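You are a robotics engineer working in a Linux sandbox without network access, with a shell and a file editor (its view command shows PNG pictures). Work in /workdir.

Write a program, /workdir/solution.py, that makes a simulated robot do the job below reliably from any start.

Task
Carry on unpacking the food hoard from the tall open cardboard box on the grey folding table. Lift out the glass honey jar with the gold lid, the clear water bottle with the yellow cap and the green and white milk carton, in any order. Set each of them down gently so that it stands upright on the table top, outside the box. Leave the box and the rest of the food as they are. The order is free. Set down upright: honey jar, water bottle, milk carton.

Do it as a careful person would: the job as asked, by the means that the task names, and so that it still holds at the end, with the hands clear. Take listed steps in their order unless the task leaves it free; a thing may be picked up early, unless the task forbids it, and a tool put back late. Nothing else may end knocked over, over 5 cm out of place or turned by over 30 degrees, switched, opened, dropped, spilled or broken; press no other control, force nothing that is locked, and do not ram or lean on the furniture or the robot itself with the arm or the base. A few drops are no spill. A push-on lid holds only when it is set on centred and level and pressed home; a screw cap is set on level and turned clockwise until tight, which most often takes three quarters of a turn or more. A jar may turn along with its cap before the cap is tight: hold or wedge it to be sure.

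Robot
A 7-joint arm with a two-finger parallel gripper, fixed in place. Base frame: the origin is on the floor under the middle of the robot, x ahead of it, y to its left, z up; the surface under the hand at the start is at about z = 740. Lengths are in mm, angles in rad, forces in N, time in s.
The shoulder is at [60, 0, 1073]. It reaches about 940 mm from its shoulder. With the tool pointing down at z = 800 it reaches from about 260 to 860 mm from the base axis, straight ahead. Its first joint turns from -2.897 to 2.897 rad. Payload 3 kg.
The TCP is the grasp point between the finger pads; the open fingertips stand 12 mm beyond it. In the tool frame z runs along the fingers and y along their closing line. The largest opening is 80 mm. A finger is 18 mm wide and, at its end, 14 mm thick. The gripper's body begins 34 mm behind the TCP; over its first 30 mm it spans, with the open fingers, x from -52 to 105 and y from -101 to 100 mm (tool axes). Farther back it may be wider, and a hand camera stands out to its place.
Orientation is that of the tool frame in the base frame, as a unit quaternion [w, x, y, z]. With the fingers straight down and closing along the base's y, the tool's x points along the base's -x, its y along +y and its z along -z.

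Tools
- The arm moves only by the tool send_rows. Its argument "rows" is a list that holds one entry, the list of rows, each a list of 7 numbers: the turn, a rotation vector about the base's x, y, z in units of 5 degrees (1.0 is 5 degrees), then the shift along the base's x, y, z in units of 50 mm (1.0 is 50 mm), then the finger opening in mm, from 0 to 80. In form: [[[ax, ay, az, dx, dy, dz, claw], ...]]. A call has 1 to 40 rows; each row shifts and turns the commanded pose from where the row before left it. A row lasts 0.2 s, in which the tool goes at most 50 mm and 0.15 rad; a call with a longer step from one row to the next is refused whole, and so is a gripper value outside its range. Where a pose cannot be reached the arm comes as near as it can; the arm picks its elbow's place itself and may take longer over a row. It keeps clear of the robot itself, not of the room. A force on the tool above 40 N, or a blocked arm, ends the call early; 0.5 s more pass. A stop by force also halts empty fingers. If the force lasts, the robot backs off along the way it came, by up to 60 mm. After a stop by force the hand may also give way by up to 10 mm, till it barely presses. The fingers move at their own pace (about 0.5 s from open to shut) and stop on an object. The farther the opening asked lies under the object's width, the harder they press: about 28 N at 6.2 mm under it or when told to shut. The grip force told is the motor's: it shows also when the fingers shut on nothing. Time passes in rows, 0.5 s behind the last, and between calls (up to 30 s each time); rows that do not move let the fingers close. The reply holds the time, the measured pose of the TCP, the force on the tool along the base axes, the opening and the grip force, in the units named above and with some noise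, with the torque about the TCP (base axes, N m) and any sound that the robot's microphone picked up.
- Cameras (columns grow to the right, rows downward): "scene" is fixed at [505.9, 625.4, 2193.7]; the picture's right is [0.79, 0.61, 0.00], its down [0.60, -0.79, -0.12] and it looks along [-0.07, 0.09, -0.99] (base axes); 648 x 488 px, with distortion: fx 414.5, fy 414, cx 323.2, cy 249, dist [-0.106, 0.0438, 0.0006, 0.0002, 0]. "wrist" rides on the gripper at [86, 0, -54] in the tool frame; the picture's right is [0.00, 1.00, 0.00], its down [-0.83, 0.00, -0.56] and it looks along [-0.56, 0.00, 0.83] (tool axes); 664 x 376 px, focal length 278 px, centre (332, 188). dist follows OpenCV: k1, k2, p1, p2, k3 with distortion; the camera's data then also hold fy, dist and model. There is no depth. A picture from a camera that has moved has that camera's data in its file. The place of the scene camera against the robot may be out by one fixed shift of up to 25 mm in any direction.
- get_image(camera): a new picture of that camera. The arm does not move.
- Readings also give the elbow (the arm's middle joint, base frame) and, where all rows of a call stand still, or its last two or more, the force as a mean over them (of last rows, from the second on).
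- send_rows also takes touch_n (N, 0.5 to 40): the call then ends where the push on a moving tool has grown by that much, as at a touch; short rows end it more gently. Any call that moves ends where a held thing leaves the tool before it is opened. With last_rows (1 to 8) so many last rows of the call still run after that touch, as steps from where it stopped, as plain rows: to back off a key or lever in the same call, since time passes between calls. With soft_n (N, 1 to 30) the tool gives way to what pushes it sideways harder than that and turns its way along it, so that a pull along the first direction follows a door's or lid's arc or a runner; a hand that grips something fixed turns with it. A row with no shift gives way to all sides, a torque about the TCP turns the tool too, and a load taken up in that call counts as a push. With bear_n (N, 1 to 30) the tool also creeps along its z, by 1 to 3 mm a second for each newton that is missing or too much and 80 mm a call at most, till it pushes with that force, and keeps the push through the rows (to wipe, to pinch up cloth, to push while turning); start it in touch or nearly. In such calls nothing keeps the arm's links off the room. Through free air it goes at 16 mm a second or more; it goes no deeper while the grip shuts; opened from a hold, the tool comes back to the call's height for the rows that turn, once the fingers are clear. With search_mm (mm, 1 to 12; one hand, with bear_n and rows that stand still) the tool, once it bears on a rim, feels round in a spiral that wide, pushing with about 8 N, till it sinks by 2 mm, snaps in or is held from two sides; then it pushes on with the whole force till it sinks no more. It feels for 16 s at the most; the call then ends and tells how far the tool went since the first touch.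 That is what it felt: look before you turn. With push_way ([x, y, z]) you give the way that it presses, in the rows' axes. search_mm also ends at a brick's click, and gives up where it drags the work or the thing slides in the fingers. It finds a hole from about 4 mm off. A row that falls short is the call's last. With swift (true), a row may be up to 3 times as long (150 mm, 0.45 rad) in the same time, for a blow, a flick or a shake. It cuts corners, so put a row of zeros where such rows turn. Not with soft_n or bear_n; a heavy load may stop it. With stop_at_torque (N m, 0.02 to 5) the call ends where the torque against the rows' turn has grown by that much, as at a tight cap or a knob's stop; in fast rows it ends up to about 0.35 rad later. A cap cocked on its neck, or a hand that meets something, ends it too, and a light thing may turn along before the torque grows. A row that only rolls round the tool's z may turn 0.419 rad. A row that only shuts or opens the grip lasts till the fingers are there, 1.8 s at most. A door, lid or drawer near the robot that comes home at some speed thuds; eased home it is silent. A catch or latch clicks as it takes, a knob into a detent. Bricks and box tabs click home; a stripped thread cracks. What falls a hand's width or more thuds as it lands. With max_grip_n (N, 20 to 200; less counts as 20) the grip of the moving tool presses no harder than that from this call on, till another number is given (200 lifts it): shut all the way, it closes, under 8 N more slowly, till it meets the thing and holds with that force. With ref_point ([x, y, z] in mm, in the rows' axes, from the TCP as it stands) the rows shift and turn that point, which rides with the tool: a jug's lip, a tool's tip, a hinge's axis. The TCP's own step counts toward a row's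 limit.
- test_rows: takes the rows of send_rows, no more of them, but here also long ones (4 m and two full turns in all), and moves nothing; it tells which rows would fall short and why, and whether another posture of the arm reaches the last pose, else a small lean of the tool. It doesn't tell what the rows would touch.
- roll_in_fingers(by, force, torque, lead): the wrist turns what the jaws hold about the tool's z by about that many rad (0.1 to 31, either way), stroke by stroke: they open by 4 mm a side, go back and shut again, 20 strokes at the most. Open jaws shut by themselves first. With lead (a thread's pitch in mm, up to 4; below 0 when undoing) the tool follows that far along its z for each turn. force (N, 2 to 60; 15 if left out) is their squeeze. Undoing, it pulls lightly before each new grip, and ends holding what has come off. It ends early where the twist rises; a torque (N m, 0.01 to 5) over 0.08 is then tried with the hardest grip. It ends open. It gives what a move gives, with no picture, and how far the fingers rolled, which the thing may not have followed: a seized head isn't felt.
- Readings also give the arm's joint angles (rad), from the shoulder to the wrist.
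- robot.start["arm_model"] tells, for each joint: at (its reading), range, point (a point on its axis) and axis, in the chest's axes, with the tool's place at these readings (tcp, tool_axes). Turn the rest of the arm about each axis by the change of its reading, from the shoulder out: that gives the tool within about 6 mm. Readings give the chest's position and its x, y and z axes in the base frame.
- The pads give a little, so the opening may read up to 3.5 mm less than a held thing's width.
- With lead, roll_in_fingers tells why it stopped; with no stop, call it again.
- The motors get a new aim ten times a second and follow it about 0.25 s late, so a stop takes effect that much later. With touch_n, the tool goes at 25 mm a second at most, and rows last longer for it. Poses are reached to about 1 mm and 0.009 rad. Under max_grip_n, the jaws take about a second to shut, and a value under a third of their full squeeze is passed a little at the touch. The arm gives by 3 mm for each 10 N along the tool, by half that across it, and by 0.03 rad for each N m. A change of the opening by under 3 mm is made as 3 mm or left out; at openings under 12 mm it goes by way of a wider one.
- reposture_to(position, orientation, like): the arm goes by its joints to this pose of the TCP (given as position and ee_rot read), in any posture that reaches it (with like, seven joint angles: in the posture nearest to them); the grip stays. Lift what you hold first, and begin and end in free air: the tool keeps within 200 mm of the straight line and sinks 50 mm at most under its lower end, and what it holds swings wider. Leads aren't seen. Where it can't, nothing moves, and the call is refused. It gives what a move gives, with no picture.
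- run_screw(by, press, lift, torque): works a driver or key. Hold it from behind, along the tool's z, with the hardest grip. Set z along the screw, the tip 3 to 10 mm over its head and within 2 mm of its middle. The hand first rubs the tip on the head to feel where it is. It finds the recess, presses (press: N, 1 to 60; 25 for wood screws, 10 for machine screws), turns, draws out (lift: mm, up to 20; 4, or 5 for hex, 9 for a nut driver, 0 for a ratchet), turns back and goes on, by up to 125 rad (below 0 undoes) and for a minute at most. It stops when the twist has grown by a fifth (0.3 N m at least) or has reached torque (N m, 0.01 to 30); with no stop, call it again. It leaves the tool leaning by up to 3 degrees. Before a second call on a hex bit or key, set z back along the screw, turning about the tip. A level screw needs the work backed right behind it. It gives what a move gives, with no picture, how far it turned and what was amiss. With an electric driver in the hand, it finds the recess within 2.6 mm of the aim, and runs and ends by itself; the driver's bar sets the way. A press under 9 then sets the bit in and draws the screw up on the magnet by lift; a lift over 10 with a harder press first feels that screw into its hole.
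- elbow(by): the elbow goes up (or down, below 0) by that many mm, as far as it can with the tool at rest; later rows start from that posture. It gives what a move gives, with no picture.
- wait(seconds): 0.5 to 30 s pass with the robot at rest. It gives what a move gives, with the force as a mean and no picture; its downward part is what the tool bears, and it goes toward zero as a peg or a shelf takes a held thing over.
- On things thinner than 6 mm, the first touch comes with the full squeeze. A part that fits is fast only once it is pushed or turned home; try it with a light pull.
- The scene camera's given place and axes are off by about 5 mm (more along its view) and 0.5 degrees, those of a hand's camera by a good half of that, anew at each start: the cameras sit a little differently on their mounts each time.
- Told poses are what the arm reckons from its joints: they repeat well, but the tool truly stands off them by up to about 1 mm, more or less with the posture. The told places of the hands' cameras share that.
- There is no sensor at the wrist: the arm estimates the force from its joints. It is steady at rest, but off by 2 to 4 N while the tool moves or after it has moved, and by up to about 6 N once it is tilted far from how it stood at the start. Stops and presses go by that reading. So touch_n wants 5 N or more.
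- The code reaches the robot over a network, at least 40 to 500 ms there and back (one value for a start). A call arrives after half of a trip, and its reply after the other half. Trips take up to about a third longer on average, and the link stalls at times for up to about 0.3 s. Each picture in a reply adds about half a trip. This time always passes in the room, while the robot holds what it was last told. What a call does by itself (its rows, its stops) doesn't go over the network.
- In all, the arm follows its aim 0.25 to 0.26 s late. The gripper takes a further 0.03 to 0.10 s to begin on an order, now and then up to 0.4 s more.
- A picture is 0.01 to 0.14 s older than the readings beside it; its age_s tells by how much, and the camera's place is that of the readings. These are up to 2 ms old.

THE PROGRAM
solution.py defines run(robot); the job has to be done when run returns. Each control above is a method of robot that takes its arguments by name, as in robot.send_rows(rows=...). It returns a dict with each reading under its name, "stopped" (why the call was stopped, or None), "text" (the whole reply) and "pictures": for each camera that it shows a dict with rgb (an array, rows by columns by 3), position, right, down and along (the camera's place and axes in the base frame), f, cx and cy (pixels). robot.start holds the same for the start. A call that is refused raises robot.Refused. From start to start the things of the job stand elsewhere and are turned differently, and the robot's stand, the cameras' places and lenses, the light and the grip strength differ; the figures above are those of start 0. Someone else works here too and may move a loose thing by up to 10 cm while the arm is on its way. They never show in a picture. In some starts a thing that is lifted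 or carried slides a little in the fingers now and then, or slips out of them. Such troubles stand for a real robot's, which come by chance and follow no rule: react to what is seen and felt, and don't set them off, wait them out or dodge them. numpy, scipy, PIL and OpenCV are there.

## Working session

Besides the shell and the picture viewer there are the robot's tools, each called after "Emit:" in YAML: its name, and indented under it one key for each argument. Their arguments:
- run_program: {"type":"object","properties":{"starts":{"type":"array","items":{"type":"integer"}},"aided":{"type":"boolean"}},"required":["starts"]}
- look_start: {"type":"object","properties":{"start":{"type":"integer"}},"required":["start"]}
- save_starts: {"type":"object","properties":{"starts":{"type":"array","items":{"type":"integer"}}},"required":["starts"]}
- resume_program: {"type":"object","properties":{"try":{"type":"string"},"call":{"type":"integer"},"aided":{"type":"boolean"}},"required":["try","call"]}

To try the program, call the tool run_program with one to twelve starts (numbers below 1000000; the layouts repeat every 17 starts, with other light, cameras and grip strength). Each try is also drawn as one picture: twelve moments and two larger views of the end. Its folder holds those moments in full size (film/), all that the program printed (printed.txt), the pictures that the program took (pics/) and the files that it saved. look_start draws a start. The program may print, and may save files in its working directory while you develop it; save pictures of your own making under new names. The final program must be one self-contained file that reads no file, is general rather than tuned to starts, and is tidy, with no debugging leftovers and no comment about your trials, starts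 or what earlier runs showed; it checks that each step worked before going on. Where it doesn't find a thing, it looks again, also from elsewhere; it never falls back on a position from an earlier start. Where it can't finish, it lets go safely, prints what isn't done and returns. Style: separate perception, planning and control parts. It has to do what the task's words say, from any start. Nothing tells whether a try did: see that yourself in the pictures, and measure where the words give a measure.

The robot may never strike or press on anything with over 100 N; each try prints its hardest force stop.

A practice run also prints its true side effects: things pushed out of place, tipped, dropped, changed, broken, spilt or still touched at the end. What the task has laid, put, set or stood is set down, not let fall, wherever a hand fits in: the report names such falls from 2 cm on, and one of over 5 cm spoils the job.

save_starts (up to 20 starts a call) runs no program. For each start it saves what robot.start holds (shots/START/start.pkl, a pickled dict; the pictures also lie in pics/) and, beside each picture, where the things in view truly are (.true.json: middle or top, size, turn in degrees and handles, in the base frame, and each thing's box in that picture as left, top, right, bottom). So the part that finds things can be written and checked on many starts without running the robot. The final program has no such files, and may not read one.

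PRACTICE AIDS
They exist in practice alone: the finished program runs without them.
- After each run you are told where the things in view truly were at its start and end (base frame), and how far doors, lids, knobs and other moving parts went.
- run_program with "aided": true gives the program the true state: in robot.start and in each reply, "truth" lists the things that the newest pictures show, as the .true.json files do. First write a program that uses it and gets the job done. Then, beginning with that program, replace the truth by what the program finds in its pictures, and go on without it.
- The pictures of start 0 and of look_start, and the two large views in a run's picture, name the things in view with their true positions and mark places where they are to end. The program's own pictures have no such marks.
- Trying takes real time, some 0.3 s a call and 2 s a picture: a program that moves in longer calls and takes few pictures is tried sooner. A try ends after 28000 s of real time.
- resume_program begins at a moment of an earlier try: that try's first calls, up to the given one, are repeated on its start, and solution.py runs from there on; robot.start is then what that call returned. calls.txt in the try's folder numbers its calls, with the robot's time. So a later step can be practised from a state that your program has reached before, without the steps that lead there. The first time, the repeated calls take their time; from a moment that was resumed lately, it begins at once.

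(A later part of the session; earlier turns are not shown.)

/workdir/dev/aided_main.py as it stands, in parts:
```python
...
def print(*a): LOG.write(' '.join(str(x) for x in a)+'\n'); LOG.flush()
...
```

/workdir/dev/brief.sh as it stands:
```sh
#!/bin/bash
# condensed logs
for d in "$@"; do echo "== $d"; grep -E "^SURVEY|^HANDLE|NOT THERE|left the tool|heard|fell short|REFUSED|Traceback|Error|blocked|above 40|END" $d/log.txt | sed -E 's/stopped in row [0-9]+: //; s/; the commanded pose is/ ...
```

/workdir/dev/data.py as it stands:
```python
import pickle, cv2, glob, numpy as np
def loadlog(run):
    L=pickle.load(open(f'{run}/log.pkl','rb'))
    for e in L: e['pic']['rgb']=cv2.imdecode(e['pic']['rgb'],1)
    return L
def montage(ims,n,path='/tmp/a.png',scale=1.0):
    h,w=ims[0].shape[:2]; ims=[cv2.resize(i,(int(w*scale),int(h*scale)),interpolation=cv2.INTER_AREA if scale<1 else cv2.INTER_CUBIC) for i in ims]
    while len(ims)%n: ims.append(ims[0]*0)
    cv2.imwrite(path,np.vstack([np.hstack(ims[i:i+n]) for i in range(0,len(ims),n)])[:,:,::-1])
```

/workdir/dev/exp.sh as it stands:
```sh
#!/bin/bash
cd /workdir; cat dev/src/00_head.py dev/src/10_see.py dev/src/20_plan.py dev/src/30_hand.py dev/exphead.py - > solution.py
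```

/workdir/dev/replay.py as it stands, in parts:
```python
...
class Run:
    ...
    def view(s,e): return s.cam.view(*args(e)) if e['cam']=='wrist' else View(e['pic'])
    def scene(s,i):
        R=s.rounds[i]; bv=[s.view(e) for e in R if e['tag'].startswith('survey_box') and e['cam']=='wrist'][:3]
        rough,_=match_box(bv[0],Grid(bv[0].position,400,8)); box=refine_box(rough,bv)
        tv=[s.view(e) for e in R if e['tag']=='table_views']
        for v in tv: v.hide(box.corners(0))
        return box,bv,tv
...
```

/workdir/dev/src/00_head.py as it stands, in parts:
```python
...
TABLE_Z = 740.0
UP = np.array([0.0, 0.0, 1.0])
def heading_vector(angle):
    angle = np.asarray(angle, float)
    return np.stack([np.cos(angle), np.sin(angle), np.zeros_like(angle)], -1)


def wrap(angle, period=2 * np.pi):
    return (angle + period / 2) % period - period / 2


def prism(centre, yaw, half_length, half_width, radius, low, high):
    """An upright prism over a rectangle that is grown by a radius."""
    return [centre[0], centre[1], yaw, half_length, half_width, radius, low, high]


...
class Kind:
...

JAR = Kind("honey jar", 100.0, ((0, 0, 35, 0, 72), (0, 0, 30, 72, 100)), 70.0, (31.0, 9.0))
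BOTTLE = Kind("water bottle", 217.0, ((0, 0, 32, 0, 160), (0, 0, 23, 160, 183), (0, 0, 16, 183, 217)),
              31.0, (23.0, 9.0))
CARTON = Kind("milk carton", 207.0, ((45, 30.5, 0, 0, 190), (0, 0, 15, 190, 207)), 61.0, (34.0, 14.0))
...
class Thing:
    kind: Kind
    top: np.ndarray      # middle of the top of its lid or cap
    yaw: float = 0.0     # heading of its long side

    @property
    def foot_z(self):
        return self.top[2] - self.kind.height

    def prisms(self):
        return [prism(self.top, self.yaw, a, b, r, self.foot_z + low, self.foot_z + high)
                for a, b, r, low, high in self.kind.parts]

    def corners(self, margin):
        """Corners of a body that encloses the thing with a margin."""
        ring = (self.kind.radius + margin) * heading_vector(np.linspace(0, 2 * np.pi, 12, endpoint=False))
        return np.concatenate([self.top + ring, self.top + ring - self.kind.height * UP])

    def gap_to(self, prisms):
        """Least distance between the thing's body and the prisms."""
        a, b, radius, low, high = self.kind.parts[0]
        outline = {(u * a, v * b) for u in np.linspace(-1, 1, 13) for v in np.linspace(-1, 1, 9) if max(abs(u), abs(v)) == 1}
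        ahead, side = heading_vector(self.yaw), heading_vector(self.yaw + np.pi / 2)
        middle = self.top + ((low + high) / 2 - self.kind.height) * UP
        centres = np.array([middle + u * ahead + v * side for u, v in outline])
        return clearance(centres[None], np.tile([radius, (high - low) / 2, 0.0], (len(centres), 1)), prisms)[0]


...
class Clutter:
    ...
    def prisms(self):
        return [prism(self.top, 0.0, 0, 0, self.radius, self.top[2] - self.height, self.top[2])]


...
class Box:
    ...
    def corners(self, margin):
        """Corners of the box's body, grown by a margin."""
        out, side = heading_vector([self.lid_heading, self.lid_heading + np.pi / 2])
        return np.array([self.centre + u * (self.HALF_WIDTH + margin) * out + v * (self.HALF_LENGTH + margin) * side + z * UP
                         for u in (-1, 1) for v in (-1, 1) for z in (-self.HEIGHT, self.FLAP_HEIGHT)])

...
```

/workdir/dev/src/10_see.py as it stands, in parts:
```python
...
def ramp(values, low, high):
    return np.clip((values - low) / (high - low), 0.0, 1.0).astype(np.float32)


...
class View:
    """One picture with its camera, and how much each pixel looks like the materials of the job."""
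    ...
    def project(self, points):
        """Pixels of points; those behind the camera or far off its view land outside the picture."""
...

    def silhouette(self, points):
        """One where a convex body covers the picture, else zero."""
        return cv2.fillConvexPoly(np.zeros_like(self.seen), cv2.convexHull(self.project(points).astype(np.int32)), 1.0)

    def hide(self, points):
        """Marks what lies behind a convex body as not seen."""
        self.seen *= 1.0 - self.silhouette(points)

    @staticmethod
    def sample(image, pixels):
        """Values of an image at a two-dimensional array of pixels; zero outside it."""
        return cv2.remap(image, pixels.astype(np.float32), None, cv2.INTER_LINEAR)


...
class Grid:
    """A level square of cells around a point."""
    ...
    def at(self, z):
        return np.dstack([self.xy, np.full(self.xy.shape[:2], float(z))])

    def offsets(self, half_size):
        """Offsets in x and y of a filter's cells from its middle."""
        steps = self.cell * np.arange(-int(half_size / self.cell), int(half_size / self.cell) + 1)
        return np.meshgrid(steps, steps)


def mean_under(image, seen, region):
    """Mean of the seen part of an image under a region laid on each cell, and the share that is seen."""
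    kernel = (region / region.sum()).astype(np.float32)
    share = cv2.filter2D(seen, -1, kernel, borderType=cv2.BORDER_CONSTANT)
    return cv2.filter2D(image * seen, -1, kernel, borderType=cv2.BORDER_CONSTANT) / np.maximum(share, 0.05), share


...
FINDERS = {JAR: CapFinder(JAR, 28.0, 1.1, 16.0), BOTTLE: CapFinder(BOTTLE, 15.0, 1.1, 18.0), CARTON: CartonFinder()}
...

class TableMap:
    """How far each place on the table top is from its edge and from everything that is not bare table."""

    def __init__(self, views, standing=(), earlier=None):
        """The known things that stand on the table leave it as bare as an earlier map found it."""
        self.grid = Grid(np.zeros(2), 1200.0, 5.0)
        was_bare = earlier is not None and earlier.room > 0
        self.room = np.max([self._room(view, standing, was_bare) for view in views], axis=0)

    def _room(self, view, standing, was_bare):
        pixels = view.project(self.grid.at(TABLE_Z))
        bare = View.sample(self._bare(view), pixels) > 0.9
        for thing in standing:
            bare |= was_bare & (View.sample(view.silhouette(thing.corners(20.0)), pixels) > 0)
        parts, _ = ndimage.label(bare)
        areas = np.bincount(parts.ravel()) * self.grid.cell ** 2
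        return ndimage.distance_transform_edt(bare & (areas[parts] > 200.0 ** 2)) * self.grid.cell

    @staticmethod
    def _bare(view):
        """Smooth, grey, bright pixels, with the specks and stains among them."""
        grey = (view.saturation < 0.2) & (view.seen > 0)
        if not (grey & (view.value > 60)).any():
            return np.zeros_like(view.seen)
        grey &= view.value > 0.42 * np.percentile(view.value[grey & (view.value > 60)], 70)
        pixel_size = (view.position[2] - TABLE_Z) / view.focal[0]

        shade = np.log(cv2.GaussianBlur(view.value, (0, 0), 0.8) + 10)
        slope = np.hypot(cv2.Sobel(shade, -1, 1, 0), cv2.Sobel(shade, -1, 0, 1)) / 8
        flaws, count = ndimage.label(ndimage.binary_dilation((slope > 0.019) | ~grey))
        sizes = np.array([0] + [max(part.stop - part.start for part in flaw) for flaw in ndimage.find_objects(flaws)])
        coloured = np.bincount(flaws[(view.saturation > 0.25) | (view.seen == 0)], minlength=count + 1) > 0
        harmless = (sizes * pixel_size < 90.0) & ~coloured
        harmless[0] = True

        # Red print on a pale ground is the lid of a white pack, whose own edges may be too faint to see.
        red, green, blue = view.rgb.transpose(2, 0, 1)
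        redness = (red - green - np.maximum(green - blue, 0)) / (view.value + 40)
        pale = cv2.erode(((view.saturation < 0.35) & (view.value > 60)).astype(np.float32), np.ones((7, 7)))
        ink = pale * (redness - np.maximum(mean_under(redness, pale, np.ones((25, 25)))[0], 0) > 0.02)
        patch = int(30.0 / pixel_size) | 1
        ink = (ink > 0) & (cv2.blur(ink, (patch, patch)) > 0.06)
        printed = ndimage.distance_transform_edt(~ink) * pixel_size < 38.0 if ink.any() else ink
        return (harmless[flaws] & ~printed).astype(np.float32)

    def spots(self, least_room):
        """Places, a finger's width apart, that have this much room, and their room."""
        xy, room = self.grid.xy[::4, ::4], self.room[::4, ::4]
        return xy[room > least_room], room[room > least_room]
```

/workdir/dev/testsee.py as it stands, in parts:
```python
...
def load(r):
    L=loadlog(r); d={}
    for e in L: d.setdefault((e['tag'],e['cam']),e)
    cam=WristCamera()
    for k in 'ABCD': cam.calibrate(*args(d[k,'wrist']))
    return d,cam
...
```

Emit:
resume_program:
  try: "019_start0"
  call: 93
  aided: true

```text
start 0: the program ran to its end; ended at 227 s after 19 calls; force stops 0; side effects: honey/cap is still touched; water/cap is still touched; picture: runs/032_start0/film.png
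truly, at the start (base frame, mm): honey jar middle [519.0, 479.0, 1011.0], turned -135.0 degrees; folding table top [555.0, 774.0, 740.0], turned -135.0 degrees; water bottle middle [616.0, 410.0, 960.0], turned -135.0 degrees; long life milk carton middle [636.0, 333.0, 955.0], turned -135.0 degrees; tuck flap middle [408.0, 278.0, 1047.0], turned to 3.0 degrees (shut 0.0, open 90.0); cardboard box lid middle [464.0, 325.0, 1029.0], turned to 180.1 degrees (shut 0.0, open 180.0); lid middle [519.0, 479.0, 1056.0], turned -135.0 degrees; lid middle [616.0, 410.0, 1063.0], turned -135.0 degrees; lid middle [636.0, 333.0, 1054.0], turned -135.0 degrees; can of kidney beans middle [523.0, 484.0, 908.0], turned -25.0 degrees
truly, at the end (base frame, mm): honey jar middle [336.0, 589.0, 854.0], turned -113.0 degrees; folding table top [555.0, 774.0, 740.0], turned -135.0 degrees; water bottle middle [341.0, 707.0, 846.0], turned -68.0 degrees; long life milk carton middle [636.0, 333.0, 955.0], turned -135.0 degrees; lid middle [338.0, 589.0, 898.0], turned -113.0 degrees; lid middle [341.0, 707.0, 950.0], turned -68.0 degrees; can of kidney beans middle [523.0, 484.0, 908.0], turned -25.0 degrees; can of kidney beans middle [523.0, 484.0, 798.0], turned -95.0 degrees; trail meal pouch middle [556.0, 434.0, 838.0], turned -135.0 degrees; tall cardboard box middle [569.0, 421.0, 885.0], turned -135.0 degrees; cardboard box lid middle [464.0, 325.0, 1028.0], turned to 180.2 degrees (shut 0.0, open 180.0); locking tab middle [631.0, 481.0, 1001.0], turned to -0.0 degrees (shut 0.0, open 90.0); locking tongue middle [639.0, 489.0, 1017.0], turned to -6.0 degrees (shut 0.0, open 60.0); tuck flap middle [408.0, 278.0, 1047.0], turned to 3.0 degrees (shut 0.0, open 90.0);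 can of tomatoes middle [616.0, 410.0, 798.0], turned -135.0 degrees; can of tomatoes middle [636.0, 333.0, 798.0], turned -135.0 degrees
truly, parts that move: tuck flap turns from 0 (shut) to 90 (open) degrees: 3 at the start, 3 to 3 on the way, 3 at the end; cardboard box lid turns from 0 (shut) to 180 (open) degrees: 180.1 at the start, 180.1 to 180.2 on the way, 180.2 at the end; locking tongue turns from 0 (shut) to 60 (open) degrees: -6 at the start, -6 to -6 on the way, -6 at the end; locking tab turns from 0 (shut) to 90 (open) degrees: -0 at the start, -0 to -0 on the way, -0 at the end
[293. 599. 775.] 90 [337. 589. 775.] [ 1.  -0.2  0. ] [ 189.2  620.5 1128.4    1.4    0. ]
[334.1 589.7 779.   -0.2   0. ] -77.62141858490571
at [333.9, 590.3, 778.7] o 79.7 g 0.0 F [0.2, -1.2, 0.6] T [0.22, 0.03, 0.1] (array([-40.9,   8.7,  -3.7]), 90) 
grip [333.9, 590.3, 778.7] o 58.0 g 28.3 F [0.7, -2.2, 0.0] T [0.44, -0.01, 0.03] (array([-40.9,   9.7,  -3.7]), 90) 
up 30 [333.7, 589.5, 808.8] o 58.0 g 28.0 F [1.6, -2.1, -4.5] T [0.17, 0.26, -0.21] (array([-37.7,   8.5, -20.8]), 69) 
up 60 [334.1, 589.7, 838.7] o 58.0 g 27.7 F [1.9, -0.6, -5.0] T [0.06, 0.02, -0.14] (array([-24.1,   6.3, -41.7]), 40) 
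up 90 [333.9, 589.8, 869.0] o 58.0 g 27.9 F [0.1, -2.3, -3.6] T [0.3, -0.06, -0.08] (array([-21.9,   6.2, -43. ]), 37) 
up 130 [333.8, 589.6, 908.4] o 58.0 g 28.2 F [0.4, -0.3, -4.4] T [-0.05, -0.15, -0.31] (array([-21.8,   6.4, -43.4]), 36) 
wait [333.9, 589.6, 908.7] o 58.0 g 27.9 F [0.0, -0.1, -4.3] T [-0.07, -0.2, -0.25] (array([-20.9,   6.4, -43.7]), 36) 
relax -5 [333.9, 589.6, 908.7] o 58.0 g 28.4 F [-0.1, -0.2, -4.4] T [-0.06, -0.2, -0.25] (array([-20.9,   6.4, -43.7]), 36) 
shut [333.9, 589.6, 908.7] o 58.0 g 28.1 F [0.0, -0.1, -4.3] T [-0.08, -0.19, -0.25] (array([-20.9,   6.4, -43.7]), 36) 
relax -3 [333.8, 589.8, 908.5] o 58.0 g 14.4 F [0.1, -2.1, -5.3] T [0.19, 0.03, -0.14] (array([  1.2,   0.2, -53.5]), 4) 
shut [333.8, 589.8, 908.3] o 57.8 g 27.6 F [-0.1, -1.9, -4.7] T [0.2, -0.07, -0.08] (array([  1.2,   0.2, -54.3]), 4) 
relax -2 [333.8, 589.8, 908.7] o 58.1 g 9.7 F [-0.1, -2.0, -5.1] T [0.19, -0.07, -0.08] (array([  1.2,   0.2, -53.7]), 4) 
shut [333.8, 589.8, 908.4] o 57.8 g 26.5 F [0.2, -1.7, -5.2] T [0.1, 0.01, -0.08] (array([  1.2,   0.2, -53.4]), 4) 
relax -1 [333.8, 589.8, 908.8] o 58.3 g 3.9 F [0.1, -1.7, -5.1] T [0.12, 0.0, -0.08] (array([  2.2,  -0.8, -53.8]), 3) 
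shut [333.8, 589.8, 908.2] o 57.8 g 26.0 F [-0.1, -2.5, -4.5] T [0.21, 0.03, -0.09] (array([  2.2,  -0.8, -54.2]), 3)
```

```bash
cd /workdir; cat runs/01[368]_*/log.txt runs/02[0678]_*/log.txt | grep HANDLE | awk '{print $1,$3}' | sort | uniq -c; grep -h "EASE honey\|EASE water" runs/01[368]_*/log.txt runs/02[0678]_*/log.txt | cut -c1-150; cat runs/01[368]_*/log.txt runs/02[0678]_*/log.txt | grep "HANDLE " | sed -E 's/HANDLE \w+ (\w+).*short ([0-9]+).*/\1 \2/' | sort | uniq -c | sort -k2,2 -k3n | awk '{printf "%s %s:%s  ",$2,$3,$1}'; dev/brief.sh runs/020_start40 | head -8
```

```text
     53 HANDLE bottle
     87 HANDLE carton
     57 HANDLE jar
     19 HANDLE-EASE carton
bottle 0:25  bottle 1:8  bottle 2:9  bottle 3:6  bottle 5:4  bottle 10:1  carton 1:36  carton 2:8  carton 3:7  carton 4:6  carton 9:1  carton 12:2  carton 14:3  carton 15:9  carton 16:5  carton 17:3  carton 18:4  carton 19:2  carton 20:1  jar 0:36  jar 2:1  jar 5:6  jar 7:12  jar 13:1  jar 17:1  == runs/020_start40
SURVEY t34 ('in', ['jar [-0.9  0.6 -0.6]', 'bot [-0.8  1.9  1. ]', 'car [0.8 0.6 0.1]'], 'out', [], 4, 'lamp', 0)
HANDLE honey jar [ 611.1  630.4 1041. ] h 0 lean 30 open 80.0 short 7.0 rim False place [360.  820.  818.6] merit 30
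  29 lift rows t57 [611.4, 629.9, 1143.8] o 0.0 g 27.3 F [1.2, -1.6, 0.5] q3 0.1  jar rel [   1  -27 -133] foot 963 tilt 0 the held thing left the tool  heard: thud
SURVEY t81 ('in', ['jar [-0.6  0.5 -0.7]', 'bot [-0.5  1.6  0.8]', 'car [1.  0.3 0. ]'], 'out', [], 4, 'lamp', 0)
HANDLE honey jar [ 610.7  602.7 1041.1] h 0 lean 20 open 80.0 short 7.0 rim False place [260.  640.  818.8] merit 32
SURVEY t145 ('in', ['bot [-0.6  1.7  1.3]', 'car [1.  0.4 0.3]'], 'out', ['jar [-1.3  0.3 -2.8]'], 4, 'lamp', 0)
HANDLE water bottle [ 708.1  561.8 1060.2] h 15 lean 50 open 55.0 short 10.0 rim False place [340.  740.  945.9] merit 22
```

```bash
cd /workdir; dev/brief.sh runs/028_start{5,7,9} | cut -c1-175; cat runs/028_start9/printed.txt
```

```text
== runs/028_start5
SURVEY t29 ('in', ['jar [ 0.7  0.4 -1.1]', 'bot [ 0.8  0.6 -0.4]', 'car [1.6 0.3 0.4]'], 'out', [], 4, 'lamp', 0)
HANDLE water bottle [ 508.6  518.4 1049.6] h 0 lean 5 open 42.0 short 0.0 rim False place [240. 760. 937.] merit 46
  30 deliver rows t53 [224.1, 635.3, 1296.8] o 0.0 g 22.3 F [-1.1, -0.9, -0.2] q3 0.3  FORCED: the held thing left the tool heard: thud, thud
SURVEY t74 ('in', ['jar [ 0.9 -0.1 -0.6]', 'bot [254.2 -84.5  77.6]', 'car [1.4 0.1 0.6]'], 'out', [], 4, 'lamp', 0)
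HANDLE honey jar [ 411.9  586.9 1034.4] h 0 lean 0 open 80.0 short 0.0 rim False place [ 40. 560. 812.] merit 45
  54 deliver rows t104 [39.9, 559.7, 969.4] o 0.0 g 22.0 F [-0.8, -0.1, -1.3] q3 0.4  jar rel [  -1    0 -181] foot 740 tilt 0 FORCED: the held thing left the tool heard: thud
SURVEY t125 ('in', ['car [1.4 0.3 0.8]'], 'out', ['jar [ 3.   1.  -3.6]', 'bot [ -95.3 -110.1   33.7]'], 4, 'lamp', 0)
HANDLE water bottle [ 61.7 572.4 961.7] h 0 lean 10 open 55.0 short 0.0 rim False place [260. 780. 937.] merit 46
  NOT THERE
SURVEY t176 ('in', ['car [1.4 0.3 0.5]'], 'out', ['jar [ 3.   1.1 -3.5]'], 4, 'lamp', 0)
HANDLE honey jar [ 42.  561.1 808.5] h 0 lean 0 open 80.0 short 0.0 rim False place [ 60. 600. 812.] merit 40
  NOT THERE
SURVEY t218 ('in', ['car [1.4 0.3 0.4]'], 'out', ['jar [ 2.9  1.  -3.3]'], 4, 'lamp', 0)
HANDLE honey jar [ 41.9 561.  808.7] h 0 lean 0 open 80.0 short 0.0 rim False place [ 60. 580. 812.] merit 51
SURVEY t282 ('in', ['car [1.4 0.2 0.6]'], 'out', ['jar [ 2.7  2.  -3.6]'], 4, 'lamp', 0)
HANDLE-EASE milk carton [ 529.4  441.2 1042.6] h 2 lean 0 open 80.0 short 13.0 rim True place [280. 780. 919.] merit 25
SURVEY t328 ('in', ['car [ 1.5 -0.2  1. ]'], 'out', ['jar [ 2.8  1.7 -3.5]', 'bot [-92.5 -98.7  17.3]'], 4, 'lamp', 0)
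HANDLE water bottle [ 64.5 584.3 945.3] h 0 lean 0 open 55.0 short 0.0 rim False place [100. 480. 937.] merit 15
  NOT THERE
SURVEY t371 ('in', ['car [ 1.5 -0.5  0. ]'], 'out', ['jar [ 2.8  1.9 -3.5]'], 4, 'lamp', 0)
HANDLE milk carton [ 519.2  451.2 1032. ] h 0 lean 10 open 72.0 short 3.0 rim False place [280. 780. 919.] merit 25
  236 deliver rows t392 [253.2, 684.9, 1239.7] o 0.0 g 22.0 F [0.3, -0.8, -1.1] q3 0.1  FORCED: the held thing left the tool heard: thud, thud
SURVEY t437 ('in', [], 'out', ['jar [ 2.8  1.7 -4. ]'], 4, 'lamp', 0)
END t 436.9
== runs/028_start7
SURVEY t31 ('in', ['jar [-0.7  1.2 -1.4]', 'bot [-0.6  1.8  2.8]', 'car [0.9 0.3 2.7]'], 'out', [], 2, 'lamp', 0)
HANDLE honey jar [ 470.3  598.2 1033.6] h -30 lean 0 open 80.0 short 0.0 rim False place [160. 720. 812.] merit 49
  26 deliver rows t58 [168.4, 716.9, 1135.2] o 0.0 g 15.5 F [-0.5, 0.8, 0.0] q3 0.3  jar rel [  -3    0 -347] foot 740 tilt 0 FORCED: the held thing left the tool heard: thud
SURVEY t80 ('in', ['bot [-0.2  1.7  2.3]', 'car [1.2 0.3 2.6]'], 'out', ['jar [4.  1.8 0.7]'], 2, 'lamp', 0)
HANDLE honey jar [169.  718.8 812.7] h 0 lean 0 open 80.0 short 0.0 rim False place [160. 760. 812.] merit 54
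SURVEY t147 ('in', ['bot [0.1 1.4 1.7]', 'car [1.1 0.5 2.5]'], 'out', ['jar [ 3.9  0.9 -0.1]'], 2, 'lamp', 0)
HANDLE water bottle [ 567.6  529.8 1052.6] h 0 lean 15 open 42.0 short 1.0 rim False place [300.  780.  937.9] merit 39
  68 deliver rows t174 [276.9, 704.9, 1255.0] o 0.0 g 15.8 F [-0.6, 1.1, -0.7] q3 0.3  FORCED: the held thing left the tool heard: thud, thud
SURVEY t211 ('in', ['car [1.  0.4 2.6]'], 'out', ['jar [ 3.8  1.8 -7.3]'], 2, 'lamp', 0)
HANDLE-EASE milk carton [ 588.8  452.2 1045.6] h 5 lean 5 open 80.0 short 14.0 rim True place [ 60. 620. 918.] merit 21
SURVEY t259 ('in', ['car [1.  0.5 3.1]'], 'out', ['jar [  3.6   2.5 -10.8]', 'bot [-157.3 -121.7   -9.4]'], 2, 'lamp', 0)
HANDLE milk carton [ 578.8  462.3 1034.1] h 3 lean 5 open 72.0 short 2.0 rim False place [160. 520. 918.] merit 16
  122 deliver rows t286 [159.4, 519.7, 1254.9] o 0.0 g 16.3 F [0.0, 0.9, -0.7] q3 0.4  FORCED: the held thing left the tool heard: thud, thud
SURVEY t325 ('in', [], 'out', ['jar [  3.4   3.5 -13.1]', 'bot [-156.7 -123.4   -8.3]'], 2, 'lamp', 0)
HANDLE water bottle [179.3 746.6 921.7] h 0 lean 0 open 55.0 short 0.0 rim False place [ 60. 640. 937.] merit 50
  NOT THERE
SURVEY t387 ('in', [], 'out', ['jar [  3.3   2.9 -12. ]'], 2, 'lamp', 0)
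END t 386.6
== runs/028_start9
SURVEY t30 ('in', ['jar [-0.7 -0.6 -0.2]', 'bot [ 0.3  0.6 -0.5]', 'car [ 0.4  0.  -0.2]'], 'out', [], 3, 'lamp', 0)
HANDLE water bottle [ 671.4  454.  1051.3] h 0 lean 20 open 42.0 short 2.0 rim False place [420.  740.  938.8] merit 39
  28 deliver rows t58 [411.1, 618.8, 1300.1] o 0.0 g 18.9 F [2.4, -0.3, 0.2] q3 0.2  FORCED: the held thing left the tool heard: thud, thud, thud
SURVEY t91 ('in', ['jar [-0.9 -0.2 -0.8]', 'car [ 0.3 -0.1 -0.8]'], 'out', [], 3, 'lamp', 0)
HANDLE honey jar [ 575.1  522.8 1034.2] h 0 lean 0 open 80.0 short 0.0 rim False place [280. 600. 812.] merit 47
  62 deliver rows t114 [289.6, 597.8, 1136.5] o 0.0 g 18.8 F [2.1, -0.4, -1.0] q3 0.2  jar rel [   2    1 -348] foot 740 tilt 0 FORCED: the held thing left the tool heard: thu
SURVEY t138 ('in', ['car [ 0.2 -0.2 -0.6]'], 'out', ['jar [-0.4  0.8  0.1]', 'bot [  28.9 -202.7   -8.6]'], 3, 'lamp', 0)
HANDLE-EASE milk carton [ 692.6  376.2 1045.3] h 14 lean 15 open 80.0 short 17.0 rim True place [200.  440.  917.7] merit 33
SURVEY t193 ('in', ['car [-0.2 -0.2 -0.5]'], 'out', ['jar [-0.4  0.7  1.4]', 'bot [  23.3 -211.2   -1.1]'], 3, 'lamp', 0)
HANDLE milk carton [ 681.9  385.9 1030.2] h 13 lean 25 open 72.0 short 2.0 rim False place [200.  440.  917.7] merit 32
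  116 deliver rows t223 [200.0, 438.8, 1276.3] o 0.0 g 18.4 F [2.0, 0.7, -1.0] q3 0.1  car rel [  -3    2 -435] foot 740 tilt 0 FORCED: the held thing left the tool heard: thu
SURVEY t248 ('in', [], 'out', ['jar [-0.7  1.   0.4]', 'bot [  22.1 -213.5    3.4]', 'car [ 0.5 -0.6 -4.6]'], 3, 'lamp', 0)
HANDLE water bottle [308.1 593.5 938.4] h 0 lean 0 open 55.0 short 0.0 rim False place [180. 700. 937.] merit 51
  NOT THERE
SURVEY t293 ('in', [], 'out', ['jar [-0.5  0.7  0.3]', 'car [ 0.6  0.2 -3.4]'], 3, 'lamp', 0)
HANDLE honey jar [291.5 599.7 812.3] h 0 lean 0 open 80.0 short 0.0 rim False place [200. 660. 812.] merit 52
SURVEY t360 ('in', [], 'out', ['jar [0.1 0.5 1.8]', 'car [ 0.6  0.3 -2.6]'], 3, 'lamp', 0)
HANDLE milk carton [197.6 441.3 914.4] h 0 lean 0 open 80.0 short 1.0 rim False place [180. 460. 917.] merit 48
SURVEY t423 ('in', [], 'out', ['jar [0.1 0.7 1.3]', 'car [ 0.2 -0.1 -3.3]'], 3, 'lamp', 0)
END t 422.7
The water bottle slipped out of the fingers; looking for it.
The honey jar slipped out of the fingers; looking for it.
The milk carton slipped out of the fingers; looking for it.
The water bottle was not gripped; looking again.
Not done: not seen upright on the table: water bottle.
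```

```bash
cd /workdir; cp -r dev/src /tmp/src_before_fallen; python - <<'E'
import re
p='dev/src/00_head.py'; s=open(p).read()
s=s.replace('''JAR = Kind("honey jar", 100.0, ((0, 0, 35, 0, 72), (0, 0, 30, 72, 100)), 70.0, (31.0, 9.0))''','''JAR = Kind("honey jar", 100.0, ((0, 0, 35, 0, 72), (0, 0, 30, 72, 100)), 70.0, (31.0, 3.0))''')
s=s.replace("31.0, (23.0, 9.0))","31.0, (23.0, 5.0))")
s=s.replace('''    yaw: float = 0.0     # heading of its long side
''','''    yaw: float = 0.0     # heading of its long side; of its foot, if it lies
    lies: bool = False   # a round thing on its side, on the table
''')
s=s.replace('''    def prisms(self):
        return [prism(self.top, self.yaw, a, b, r,''','''    def prisms(self):
        if self.lies:
            return [prism(self.top + (self.kind.height - (low + high) / 2) * heading_vector(self.yaw), self.yaw,
                          (high - low) / 2, r, 0, TABLE_Z, self.top[2] + r) for _, _, r, low, high in self.kind.parts]
        return [prism(self.top, self.yaw, a, b, r,''')
s=s.replace('''        return np.concatenate([self.top + ring, self.top + ring - self.kind.height * UP])''','''        footward = heading_vector(self.yaw) if self.lies else -UP
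        return np.concatenate([self.top + ring, self.top + ring + self.kind.height * footward])''')
open(p,'w').write(s)
p='dev/src/10_see.py'; s=open(p).read()
a=s.index("    @staticmethod\n    def _bare(view):"); b=s.index("    def spots(self, least_room)")
bare=s[a:b]; s=s[:a]+s[b:]
bare=''.join(l[4:] if l.startswith('    ') else l for l in bare.splitlines(True)[1:]).replace('def _bare(view)','def bare_table(view)')
s=s.replace("self._bare(view)","bare_table(view)")
lying='''
def find_lying(kind, views, grid):
    """Seeks a round thing on its side, by its cap and by its body against the bare table; returns it or None."""
    if not (kind.is_round and views):
        return None
    cap, points = FINDERS[kind], grid.at(TABLE_Z + kind.radius)
    count, colour, solid = np.sum([[View.sample(image * view.seen, view.project(points))
                                    for image in (1, view.yellow, 1 - bare_table(view))] for view in views], axis=0)
    colour, solid, seen = colour / np.maximum(count, 1), solid / np.maximum(count, 1), np.minimum(count, 1)
    x, y = grid.offsets(kind.height + 25.0)

    def contrast(image, yaw, low, high, radius):
        along, across = x * np.cos(yaw) + y * np.sin(yaw), y * np.cos(yaw) - x * np.sin(yaw)
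        off = np.maximum(np.abs(along - (low + high) / 2) - (high - low) / 2, np.abs(across) - radius)
        within, share = mean_under(image, seen, off < 0)
        return share * (within - mean_under(image, seen, (off >= 0) & (off < 0.8 * radius))[0])

    best, thing = 0.15, None
    for yaw in np.radians(np.arange(0, 360, 2 * grid.cell)):
        score = (np.maximum(contrast(colour, yaw, 0, cap.height, cap.radius), 0)
                 * contrast(solid, yaw, 0.2 * kind.height, kind.height, kind.radius))
        if score.max() > best:
            best, thing = score.max(), Thing(kind, points.reshape(-1, 3)[np.argmax(score)], yaw, lies=True)
    print(round(best,2),end=' ')
    return thing


'''
s=s.replace("class TableMap:",bare+lying+"class TableMap:")
open(p,'w').write(s)
E
cat > dev/testlie.py <<'E'
import sys; sys.path.insert(0,'dev')
from replay import *
def lies(R,name):
    known={}
    for e in R.L:
        for t in e['truth'] or []:
            if t['name']==name: known['t']=t
        for t in e['truth'] or []:
            if t['name']=='lid' and 't' in known and t['tilt']>60 and known['t']['tilt']>60 and abs(np.linalg.norm(np.array(t['centre'])-known['t']['centre'])-{'h':44,'w':104}[name[0]])<4: known['l']=t
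    c,l=np.array(known['t']['centre']),np.array(known['l']['centre']); d=(c-l)/np.linalg.norm(c-l)
    return l-d*6.5, np.arctan2(d[1],d[0])
for r,kind in (('028_start0',BOTTLE),('028_start5',BOTTLE),('028_start7',BOTTLE),('028_start9',BOTTLE)):
    R=Run('runs/'+r); top,yaw=lies(R,kind.name); print(r,top,np.degrees(yaw))
    for i in range(len(R.rounds)-3,len(R.rounds)):
        box,bv,tv=R.scene(i)
        close=[R.view(e) for e in R.rounds[i] if e['tag']=='look_again/table_views'][:2]
        for v in close: v.hide(box.corners(0))
        for vs,g in ((tv,Grid(box.centre,900,6.)),(close,Grid(top,300,3.))):
          for k in (kind,JAR):
            t0=time.time(); t=find_lying(k,vs,g); print(k.name[:3],len(vs),None if t is None else (t.top-top,round(np.degrees(wrap(t.yaw-yaw)))),'%.1fs'%(time.time()-t0),end=' | ')
        print()
E
python dev/testlie.py
```

```text
028_start0 [-88.6 714.3 769.9] -75.5640250210248
0.18 wat 3 (array([ -2.1, -10.9,   2.1]), 112) 1.4s | 0.15 hon 3 (array([315.9,  25.1,   5.1]), -20) 1.8s | 0.17 wat 2 (array([  0. , -12. ,   2.1]), 112) 2.7s | 0.15 hon 2 None 1.7s | 
0.18 wat 3 (array([-2.3,  1.1,  2.1]), 4) 1.1s | 0.16 hon 3 (array([303.7,  31.1,   5.1]), -8) 1.7s | 0.17 wat 2 (array([  0. , -12. ,   2.1]), 112) 2.1s | 0.15 hon 2 None 1.4s | 
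0.18 wat 3 (array([ -2.1, -10.9,   2.1]), 112) 1.1s | 0.15 hon 3 None 1.4s | 0.18 wat 2 (array([  0. , -12. ,   2.1]), 112) 1.8s | 0.15 hon 2 None 1.2s | 
028_start5 [ 29.2 674.  769.9] -27.061106137473242
0.15 wat 4 None 1.4s | 0.17 hon 4 (array([  6.6, -83.3,   5.1]), 3) 2.0s | wat 0 None 0.0s | hon 0 None 0.0s | 
0.15 wat 4 None 1.2s | 0.18 hon 4 (array([  6.4, -83.7,   5.1]), 3) 2.1s | 0.36 wat 2 (array([33. , 63. ,  2.1]), -3) 2.6s | 0.3 hon 2 (array([ 15. , -69. ,   5.1]), -39) 1.7s | 
0.17 wat 4 (array([0.4, 0.3, 2.1]), 3) 1.2s | 0.15 hon 4 None 1.4s | 0.4 wat 2 (array([3. , 3. , 2.1]), -3) 1.7s | 0.23 hon 2 (array([ 21. , -66. ,   5.1]), -51) 1.2s | 
028_start7 [252.  940.2 772. ] -39.87683446287185
0.34 wat 2 (array([-1.7,  2.6,  0. ]), 4) 0.9s | 0.29 hon 2 (array([ -91.7, -159.4,    3. ]), -56) 1.4s | wat 0 None 0.0s | hon 0 None 0.0s | 
0.31 wat 2 (array([-1.6,  2. ,  0. ]), 4) 0.9s | 0.33 hon 2 (array([ -91.6, -172. ,    3. ]), -32) 1.2s | 0.15 wat 2 None 1.7s | 0.25 hon 2 (array([-102., -123.,    3.]), -26) 1.2s | 
0.34 wat 2 (array([-0.9,  1.4,  0. ]), 4) 1.1s | 0.35 hon 2 (array([ -96.9, -172.6,    3. ]), -32) 1.3s | 0.35 wat 2 (array([3., 6., 0.]), 4) 1.7s | 0.32 hon 2 (array([ -99., -156.,    3.]), -32) 1.1s | 
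028_start9 [249.9 911.1 772. ] -70.86635679409451
0.4 wat 3 (array([-3.1,  5.1,  0. ]), -1) 1.0s | 0.23 hon 3 (array([ 2.9, -0.9,  3. ]), -1) 1.3s | 0.47 wat 2 (array([-3.,  6.,  0.]), -1) 1.7s | 0.2 hon 2 (array([9., 6., 3.]), -7) 1.2s | 
0.41 wat 3 (array([-2.9,  5. ,  0. ]), -1) 1.2s | 0.28 hon 3 (array([ -62.9, -223. ,    3. ]), -1) 1.9s | 0.47 wat 2 (array([-3.,  6.,  0.]), -1) 2.6s | 0.26 hon 2 (array([ -84., -237.,    3.]), 53) 1.6s | 
0.43 wat 3 (array([-3. ,  4.9,  0. ]), -1) 1.0s | 0.26 hon 3 (array([ -63. , -223.1,    3. ]), -1) 1.4s | 0.47 wat 2 (array([-3.,  6.,  0.]), -1) 1.7s | 0.27 hon 2 (array([ -84., -237.,    3.]), 53) 1.2s | 
```

```bash
cd /workdir; cat > /tmp/v.py <<'E'
exec(open('dev/testlie.py').read().split("for r,kind in")[0])
ims=[]
for r,kind in (('028_start0',BOTTLE),('028_start5',BOTTLE),('028_start7',BOTTLE),('028_start9',BOTTLE)):
    R=Run('runs/'+r); top,yaw=lies(R,kind.name)
    i=len(R.rounds)-1; box,bv,tv=R.scene(i)
    close=[R.view(e) for e in R.rounds[i] if e['tag']=='look_again/table_views'][:2]
    g=Grid(top+90*heading_vector(yaw),180,1.); P=g.at(772)
    v=close[0]; px=v.project(P)
    rgb=View.sample(v.rgb,px).astype(np.uint8).copy(); cv2.circle(rgb,tuple(np.rint(top[:2]-g.xy[0,0]).astype(int).tolist()),2,(255,0,0),-1)
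    sol=np.mean([View.sample(1-bare_table(v),v.project(P)) for v in close],0); yel=np.mean([View.sample(v.yellow,v.project(P)) for v in close],0)
    sh=[np.log(cv2.GaussianBlur(v.value,(0,0),.8)+10) for v in close]; sl=np.mean([View.sample(np.minimum(np.hypot(cv2.Sobel(s,-1,1,0),cv2.Sobel(s,-1,0,1))/8/0.06,1),v.project(P)) for s,v in zip(sh,close)],0)
    ims+=[rgb,(255*np.dstack([np.maximum(yel,sol*.5),np.maximum(yel,sol*.5),sol*.5])).astype(np.uint8),(255*np.dstack([sl]*3)).astype(np.uint8)]
montage([ims[j*3+i] for i in range(3) for j in range(4)],4)
E
python /tmp/v.py
```

```text
(no output)
```

View /tmp/a.png

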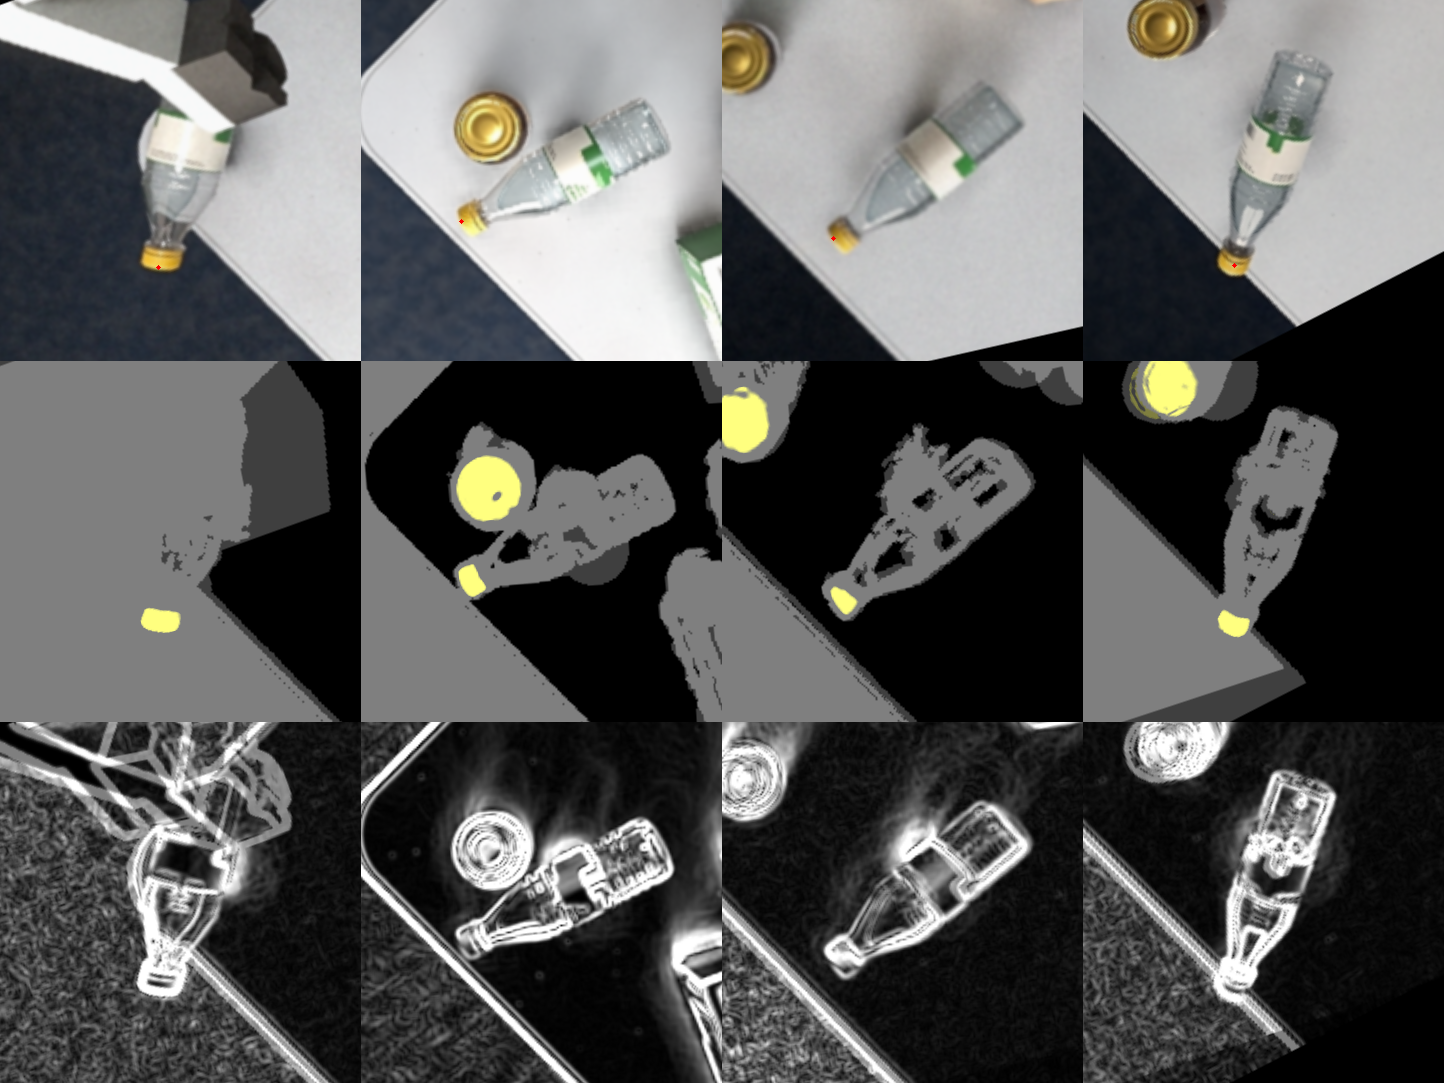

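```bash
cd /workdir; python - <<'E'
p='dev/src/10_see.py'; s=open(p).read()
# edge helper on the view
s=s.replace('''    def silhouette(self, points):''','''    def slope(self, floor):
        """How fast the brightness changes, as a share of itself plus a floor, per pixel."""
        shade = np.log(cv2.GaussianBlur(self.value, (0, 0), 0.8) + floor)
        return np.hypot(cv2.Sobel(shade, -1, 1, 0), cv2.Sobel(shade, -1, 0, 1)) / 8

    def silhouette(self, points):''')
s=s.replace('''
    shade = np.log(cv2.GaussianBlur(view.value, (0, 0), 0.8) + 10)
    slope = np.hypot(cv2.Sobel(shade, -1, 1, 0), cv2.Sobel(shade, -1, 0, 1)) / 8
    flaws, count = ndimage.label(ndimage.binary_dilation((slope > 0.019) | ~grey))''','''    flaws, count = ndimage.label(ndimage.binary_dilation((view.slope(10.0) > 0.019) | ~grey))''')
s=s.replace("(1, view.yellow, 1 - bare_table(view))","(1, view.yellow, ramp(view.slope(80.0), 0.008, 0.025))")
s=s.replace("0.2 * kind.height, kind.height, kind.radius))","0.2 * kind.height, kind.height + 4.0, kind.radius + 4.0))")
open(p,'w').write(s)
s=open('dev/testlie.py').read()
s=s.replace("('028_start9',BOTTLE)):","('028_start9',BOTTLE),('011_start0',JAR)):").replace("for k in (kind,JAR):","for k in (kind,):")
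open('dev/testlie.py','w').write(s)
E
python dev/testlie.py 2>&1 | tail -24; python - <<'E'
import pickle
L=pickle.load(open('/workdir/runs/011_start0/log.pkl','rb')); print([(e['tag'],e['n']) for e in L[-45:]])
E
```

```text
028_start0 [-88.6 714.3 769.9] -75.5640250210248
0.24 wat 3 (array([-2.1,  1.1,  2.1]), 4) 1.2s | 0.15 wat 2 None 2.4s | 
0.26 wat 3 (array([-2.3,  1.1,  2.1]), 4) 1.2s | 0.15 wat 2 None 2.4s | 
0.23 wat 3 (array([-2.1,  1.1,  2.1]), 4) 1.2s | 0.15 wat 2 None 2.3s | 
028_start5 [ 29.2 674.  769.9] -27.061106137473242
0.15 wat 4 None 1.2s | wat 0 None 0.0s | 
0.15 wat 4 None 1.3s | 0.32 wat 2 (array([33. , 63. ,  2.1]), -3) 2.4s | 
0.15 wat 4 None 1.0s | 0.36 wat 2 (array([3. , 3. , 2.1]), -3) 1.7s | 
028_start7 [252.  940.2 772. ] -39.87683446287185
0.27 wat 2 (array([-1.7,  2.6,  0. ]), 4) 0.9s | wat 0 None 0.0s | 
0.25 wat 2 (array([-1.6,  2. ,  0. ]), 4) 1.0s | 0.15 wat 2 None 1.8s | 
0.26 wat 2 (array([-0.9,  1.4,  0. ]), 4) 1.2s | 0.26 wat 2 (array([3., 6., 0.]), -2) 2.4s | 
028_start9 [249.9 911.1 772. ] -70.86635679409451
0.37 wat 3 (array([-3.1,  5.1,  0. ]), -1) 1.2s | 0.42 wat 2 (array([-3.,  6.,  0.]), -1) 2.4s | 
0.38 wat 3 (array([-2.9,  5. ,  0. ]), -1) 1.2s | 0.43 wat 2 (array([-3.,  6.,  0.]), -1) 1.7s | 
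0.39 wat 3 (array([-3. ,  4.9,  0. ]), -1) 0.9s | 0.42 wat 2 (array([-3.,  6.,  0.]), -1) 1.6s | 
Traceback (most recent call last):
  File "/workdir/dev/testlie.py", line 13, in <module>
    R=Run('runs/'+r); top,yaw=lies(R,kind.name); print(r,top,np.degrees(yaw))
                              ~~~~^^^^^^^^^^^^^
  File "/workdir/dev/testlie.py", line 10, in lies
    c,l=np.array(known['t']['centre']),np.array(known['l']['centre']); d=(c-l)/np.linalg.norm(c-l)
                                                ~~~~~^^^^^
KeyError: 'l'
[('survey/table_views', 43), ('survey/table_views', 45), ('survey/survey_box', 47), ('survey/survey_box/box_views', 49), ('survey/survey_box/box_views', 51), ('take/still_there/still_there', 53), ('survey/table_views', 62), ('survey/table_views', 64), ('survey/table_views', 66), ('survey/survey_box', 68), ('survey/survey_box/box_views', 70), ('survey/survey_box/box_views', 72), ('take/still_there/still_there', 74), ('survey/table_views', 95), ('survey/table_views', 97), ('survey/table_views', 99), ('survey/survey_box', 101), ('survey/survey_box/box_views', 103), ('survey/survey_box/box_views', 105), ('survey/look_again/box_views', 107), ('survey/look_again/box_views', 109), ('survey/look_again/box_views', 111), ('survey/look_again/box_views', 113), ('take/still_there/still_there', 115), ('survey/table_views', 126), ('survey/table_views', 128), ('survey/table_views', 130), ('survey/survey_box', 132), ('survey/survey_box/box_views', 134), ('survey/survey_box/box_views', 136), ('survey/look_again/box_views', 138), ('survey/look_again/box_views', 140), ('survey/look_again/box_views', 142), ('survey/look_again/box_views', 144), ('take/still_there/still_there', 146), ('survey/table_views', 161), ('survey/table_views', 163), ('survey/table_views', 165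), ('survey/survey_box', 167), ('survey/survey_box/box_views', 169), ('survey/survey_box/box_views', 171), ('survey/look_again/box_views', 173), ('survey/look_again/box_views', 175), ('survey/look_again/box_views', 177), ('survey/look_again/box_views', 179)]
```

```bash
cd /workdir; cat > /tmp/v.py <<'E'
exec(open('dev/testlie.py').read().split("for r,kind in")[0])
R=Run('runs/011_start0'); d=np.array([-44,10.,0])/45.1; top=np.array([337,589,775.])-6.5*d; yaw=np.arctan2(d[1],d[0])
ims=[]
for i in (-2,-1):
    box,bv,tv=R.scene(i)
    for g in (Grid(box.centre,900,6.),Grid(top,300,3.)):
        t=find_lying(JAR,tv,g); print(None if t is None else (t.top-top,round(np.degrees(wrap(t.yaw-yaw)))))
g=Grid(top+40*d,150,.8); P=g.at(775)
for v in tv:
    px=v.project(P); rgb=View.sample(v.rgb,px).astype(np.uint8).copy(); cv2.circle(rgb,tuple(np.rint((top[:2]-g.xy[0,0])/.8).astype(int).tolist()),2,(255,0,0),-1)
    yel=View.sample(v.yellow*v.seen,px); sl=View.sample(ramp(v.slope(80),.008,.025)*v.seen,px)
    ims+=[rgb,(255*np.dstack([np.maximum(yel,sl*.5),np.maximum(yel,sl*.5),sl*.5])).astype(np.uint8)]
montage(ims,4)
E
python /tmp/v.py
```

```text
0.23 (array([3.9, 2. , 0. ]), 1)
0.23 (array([6., 0., 0.]), 1)
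0.23 (array([4.1, 2. , 0. ]), 1)
0.23 (array([6., 0., 0.]), 1)
```

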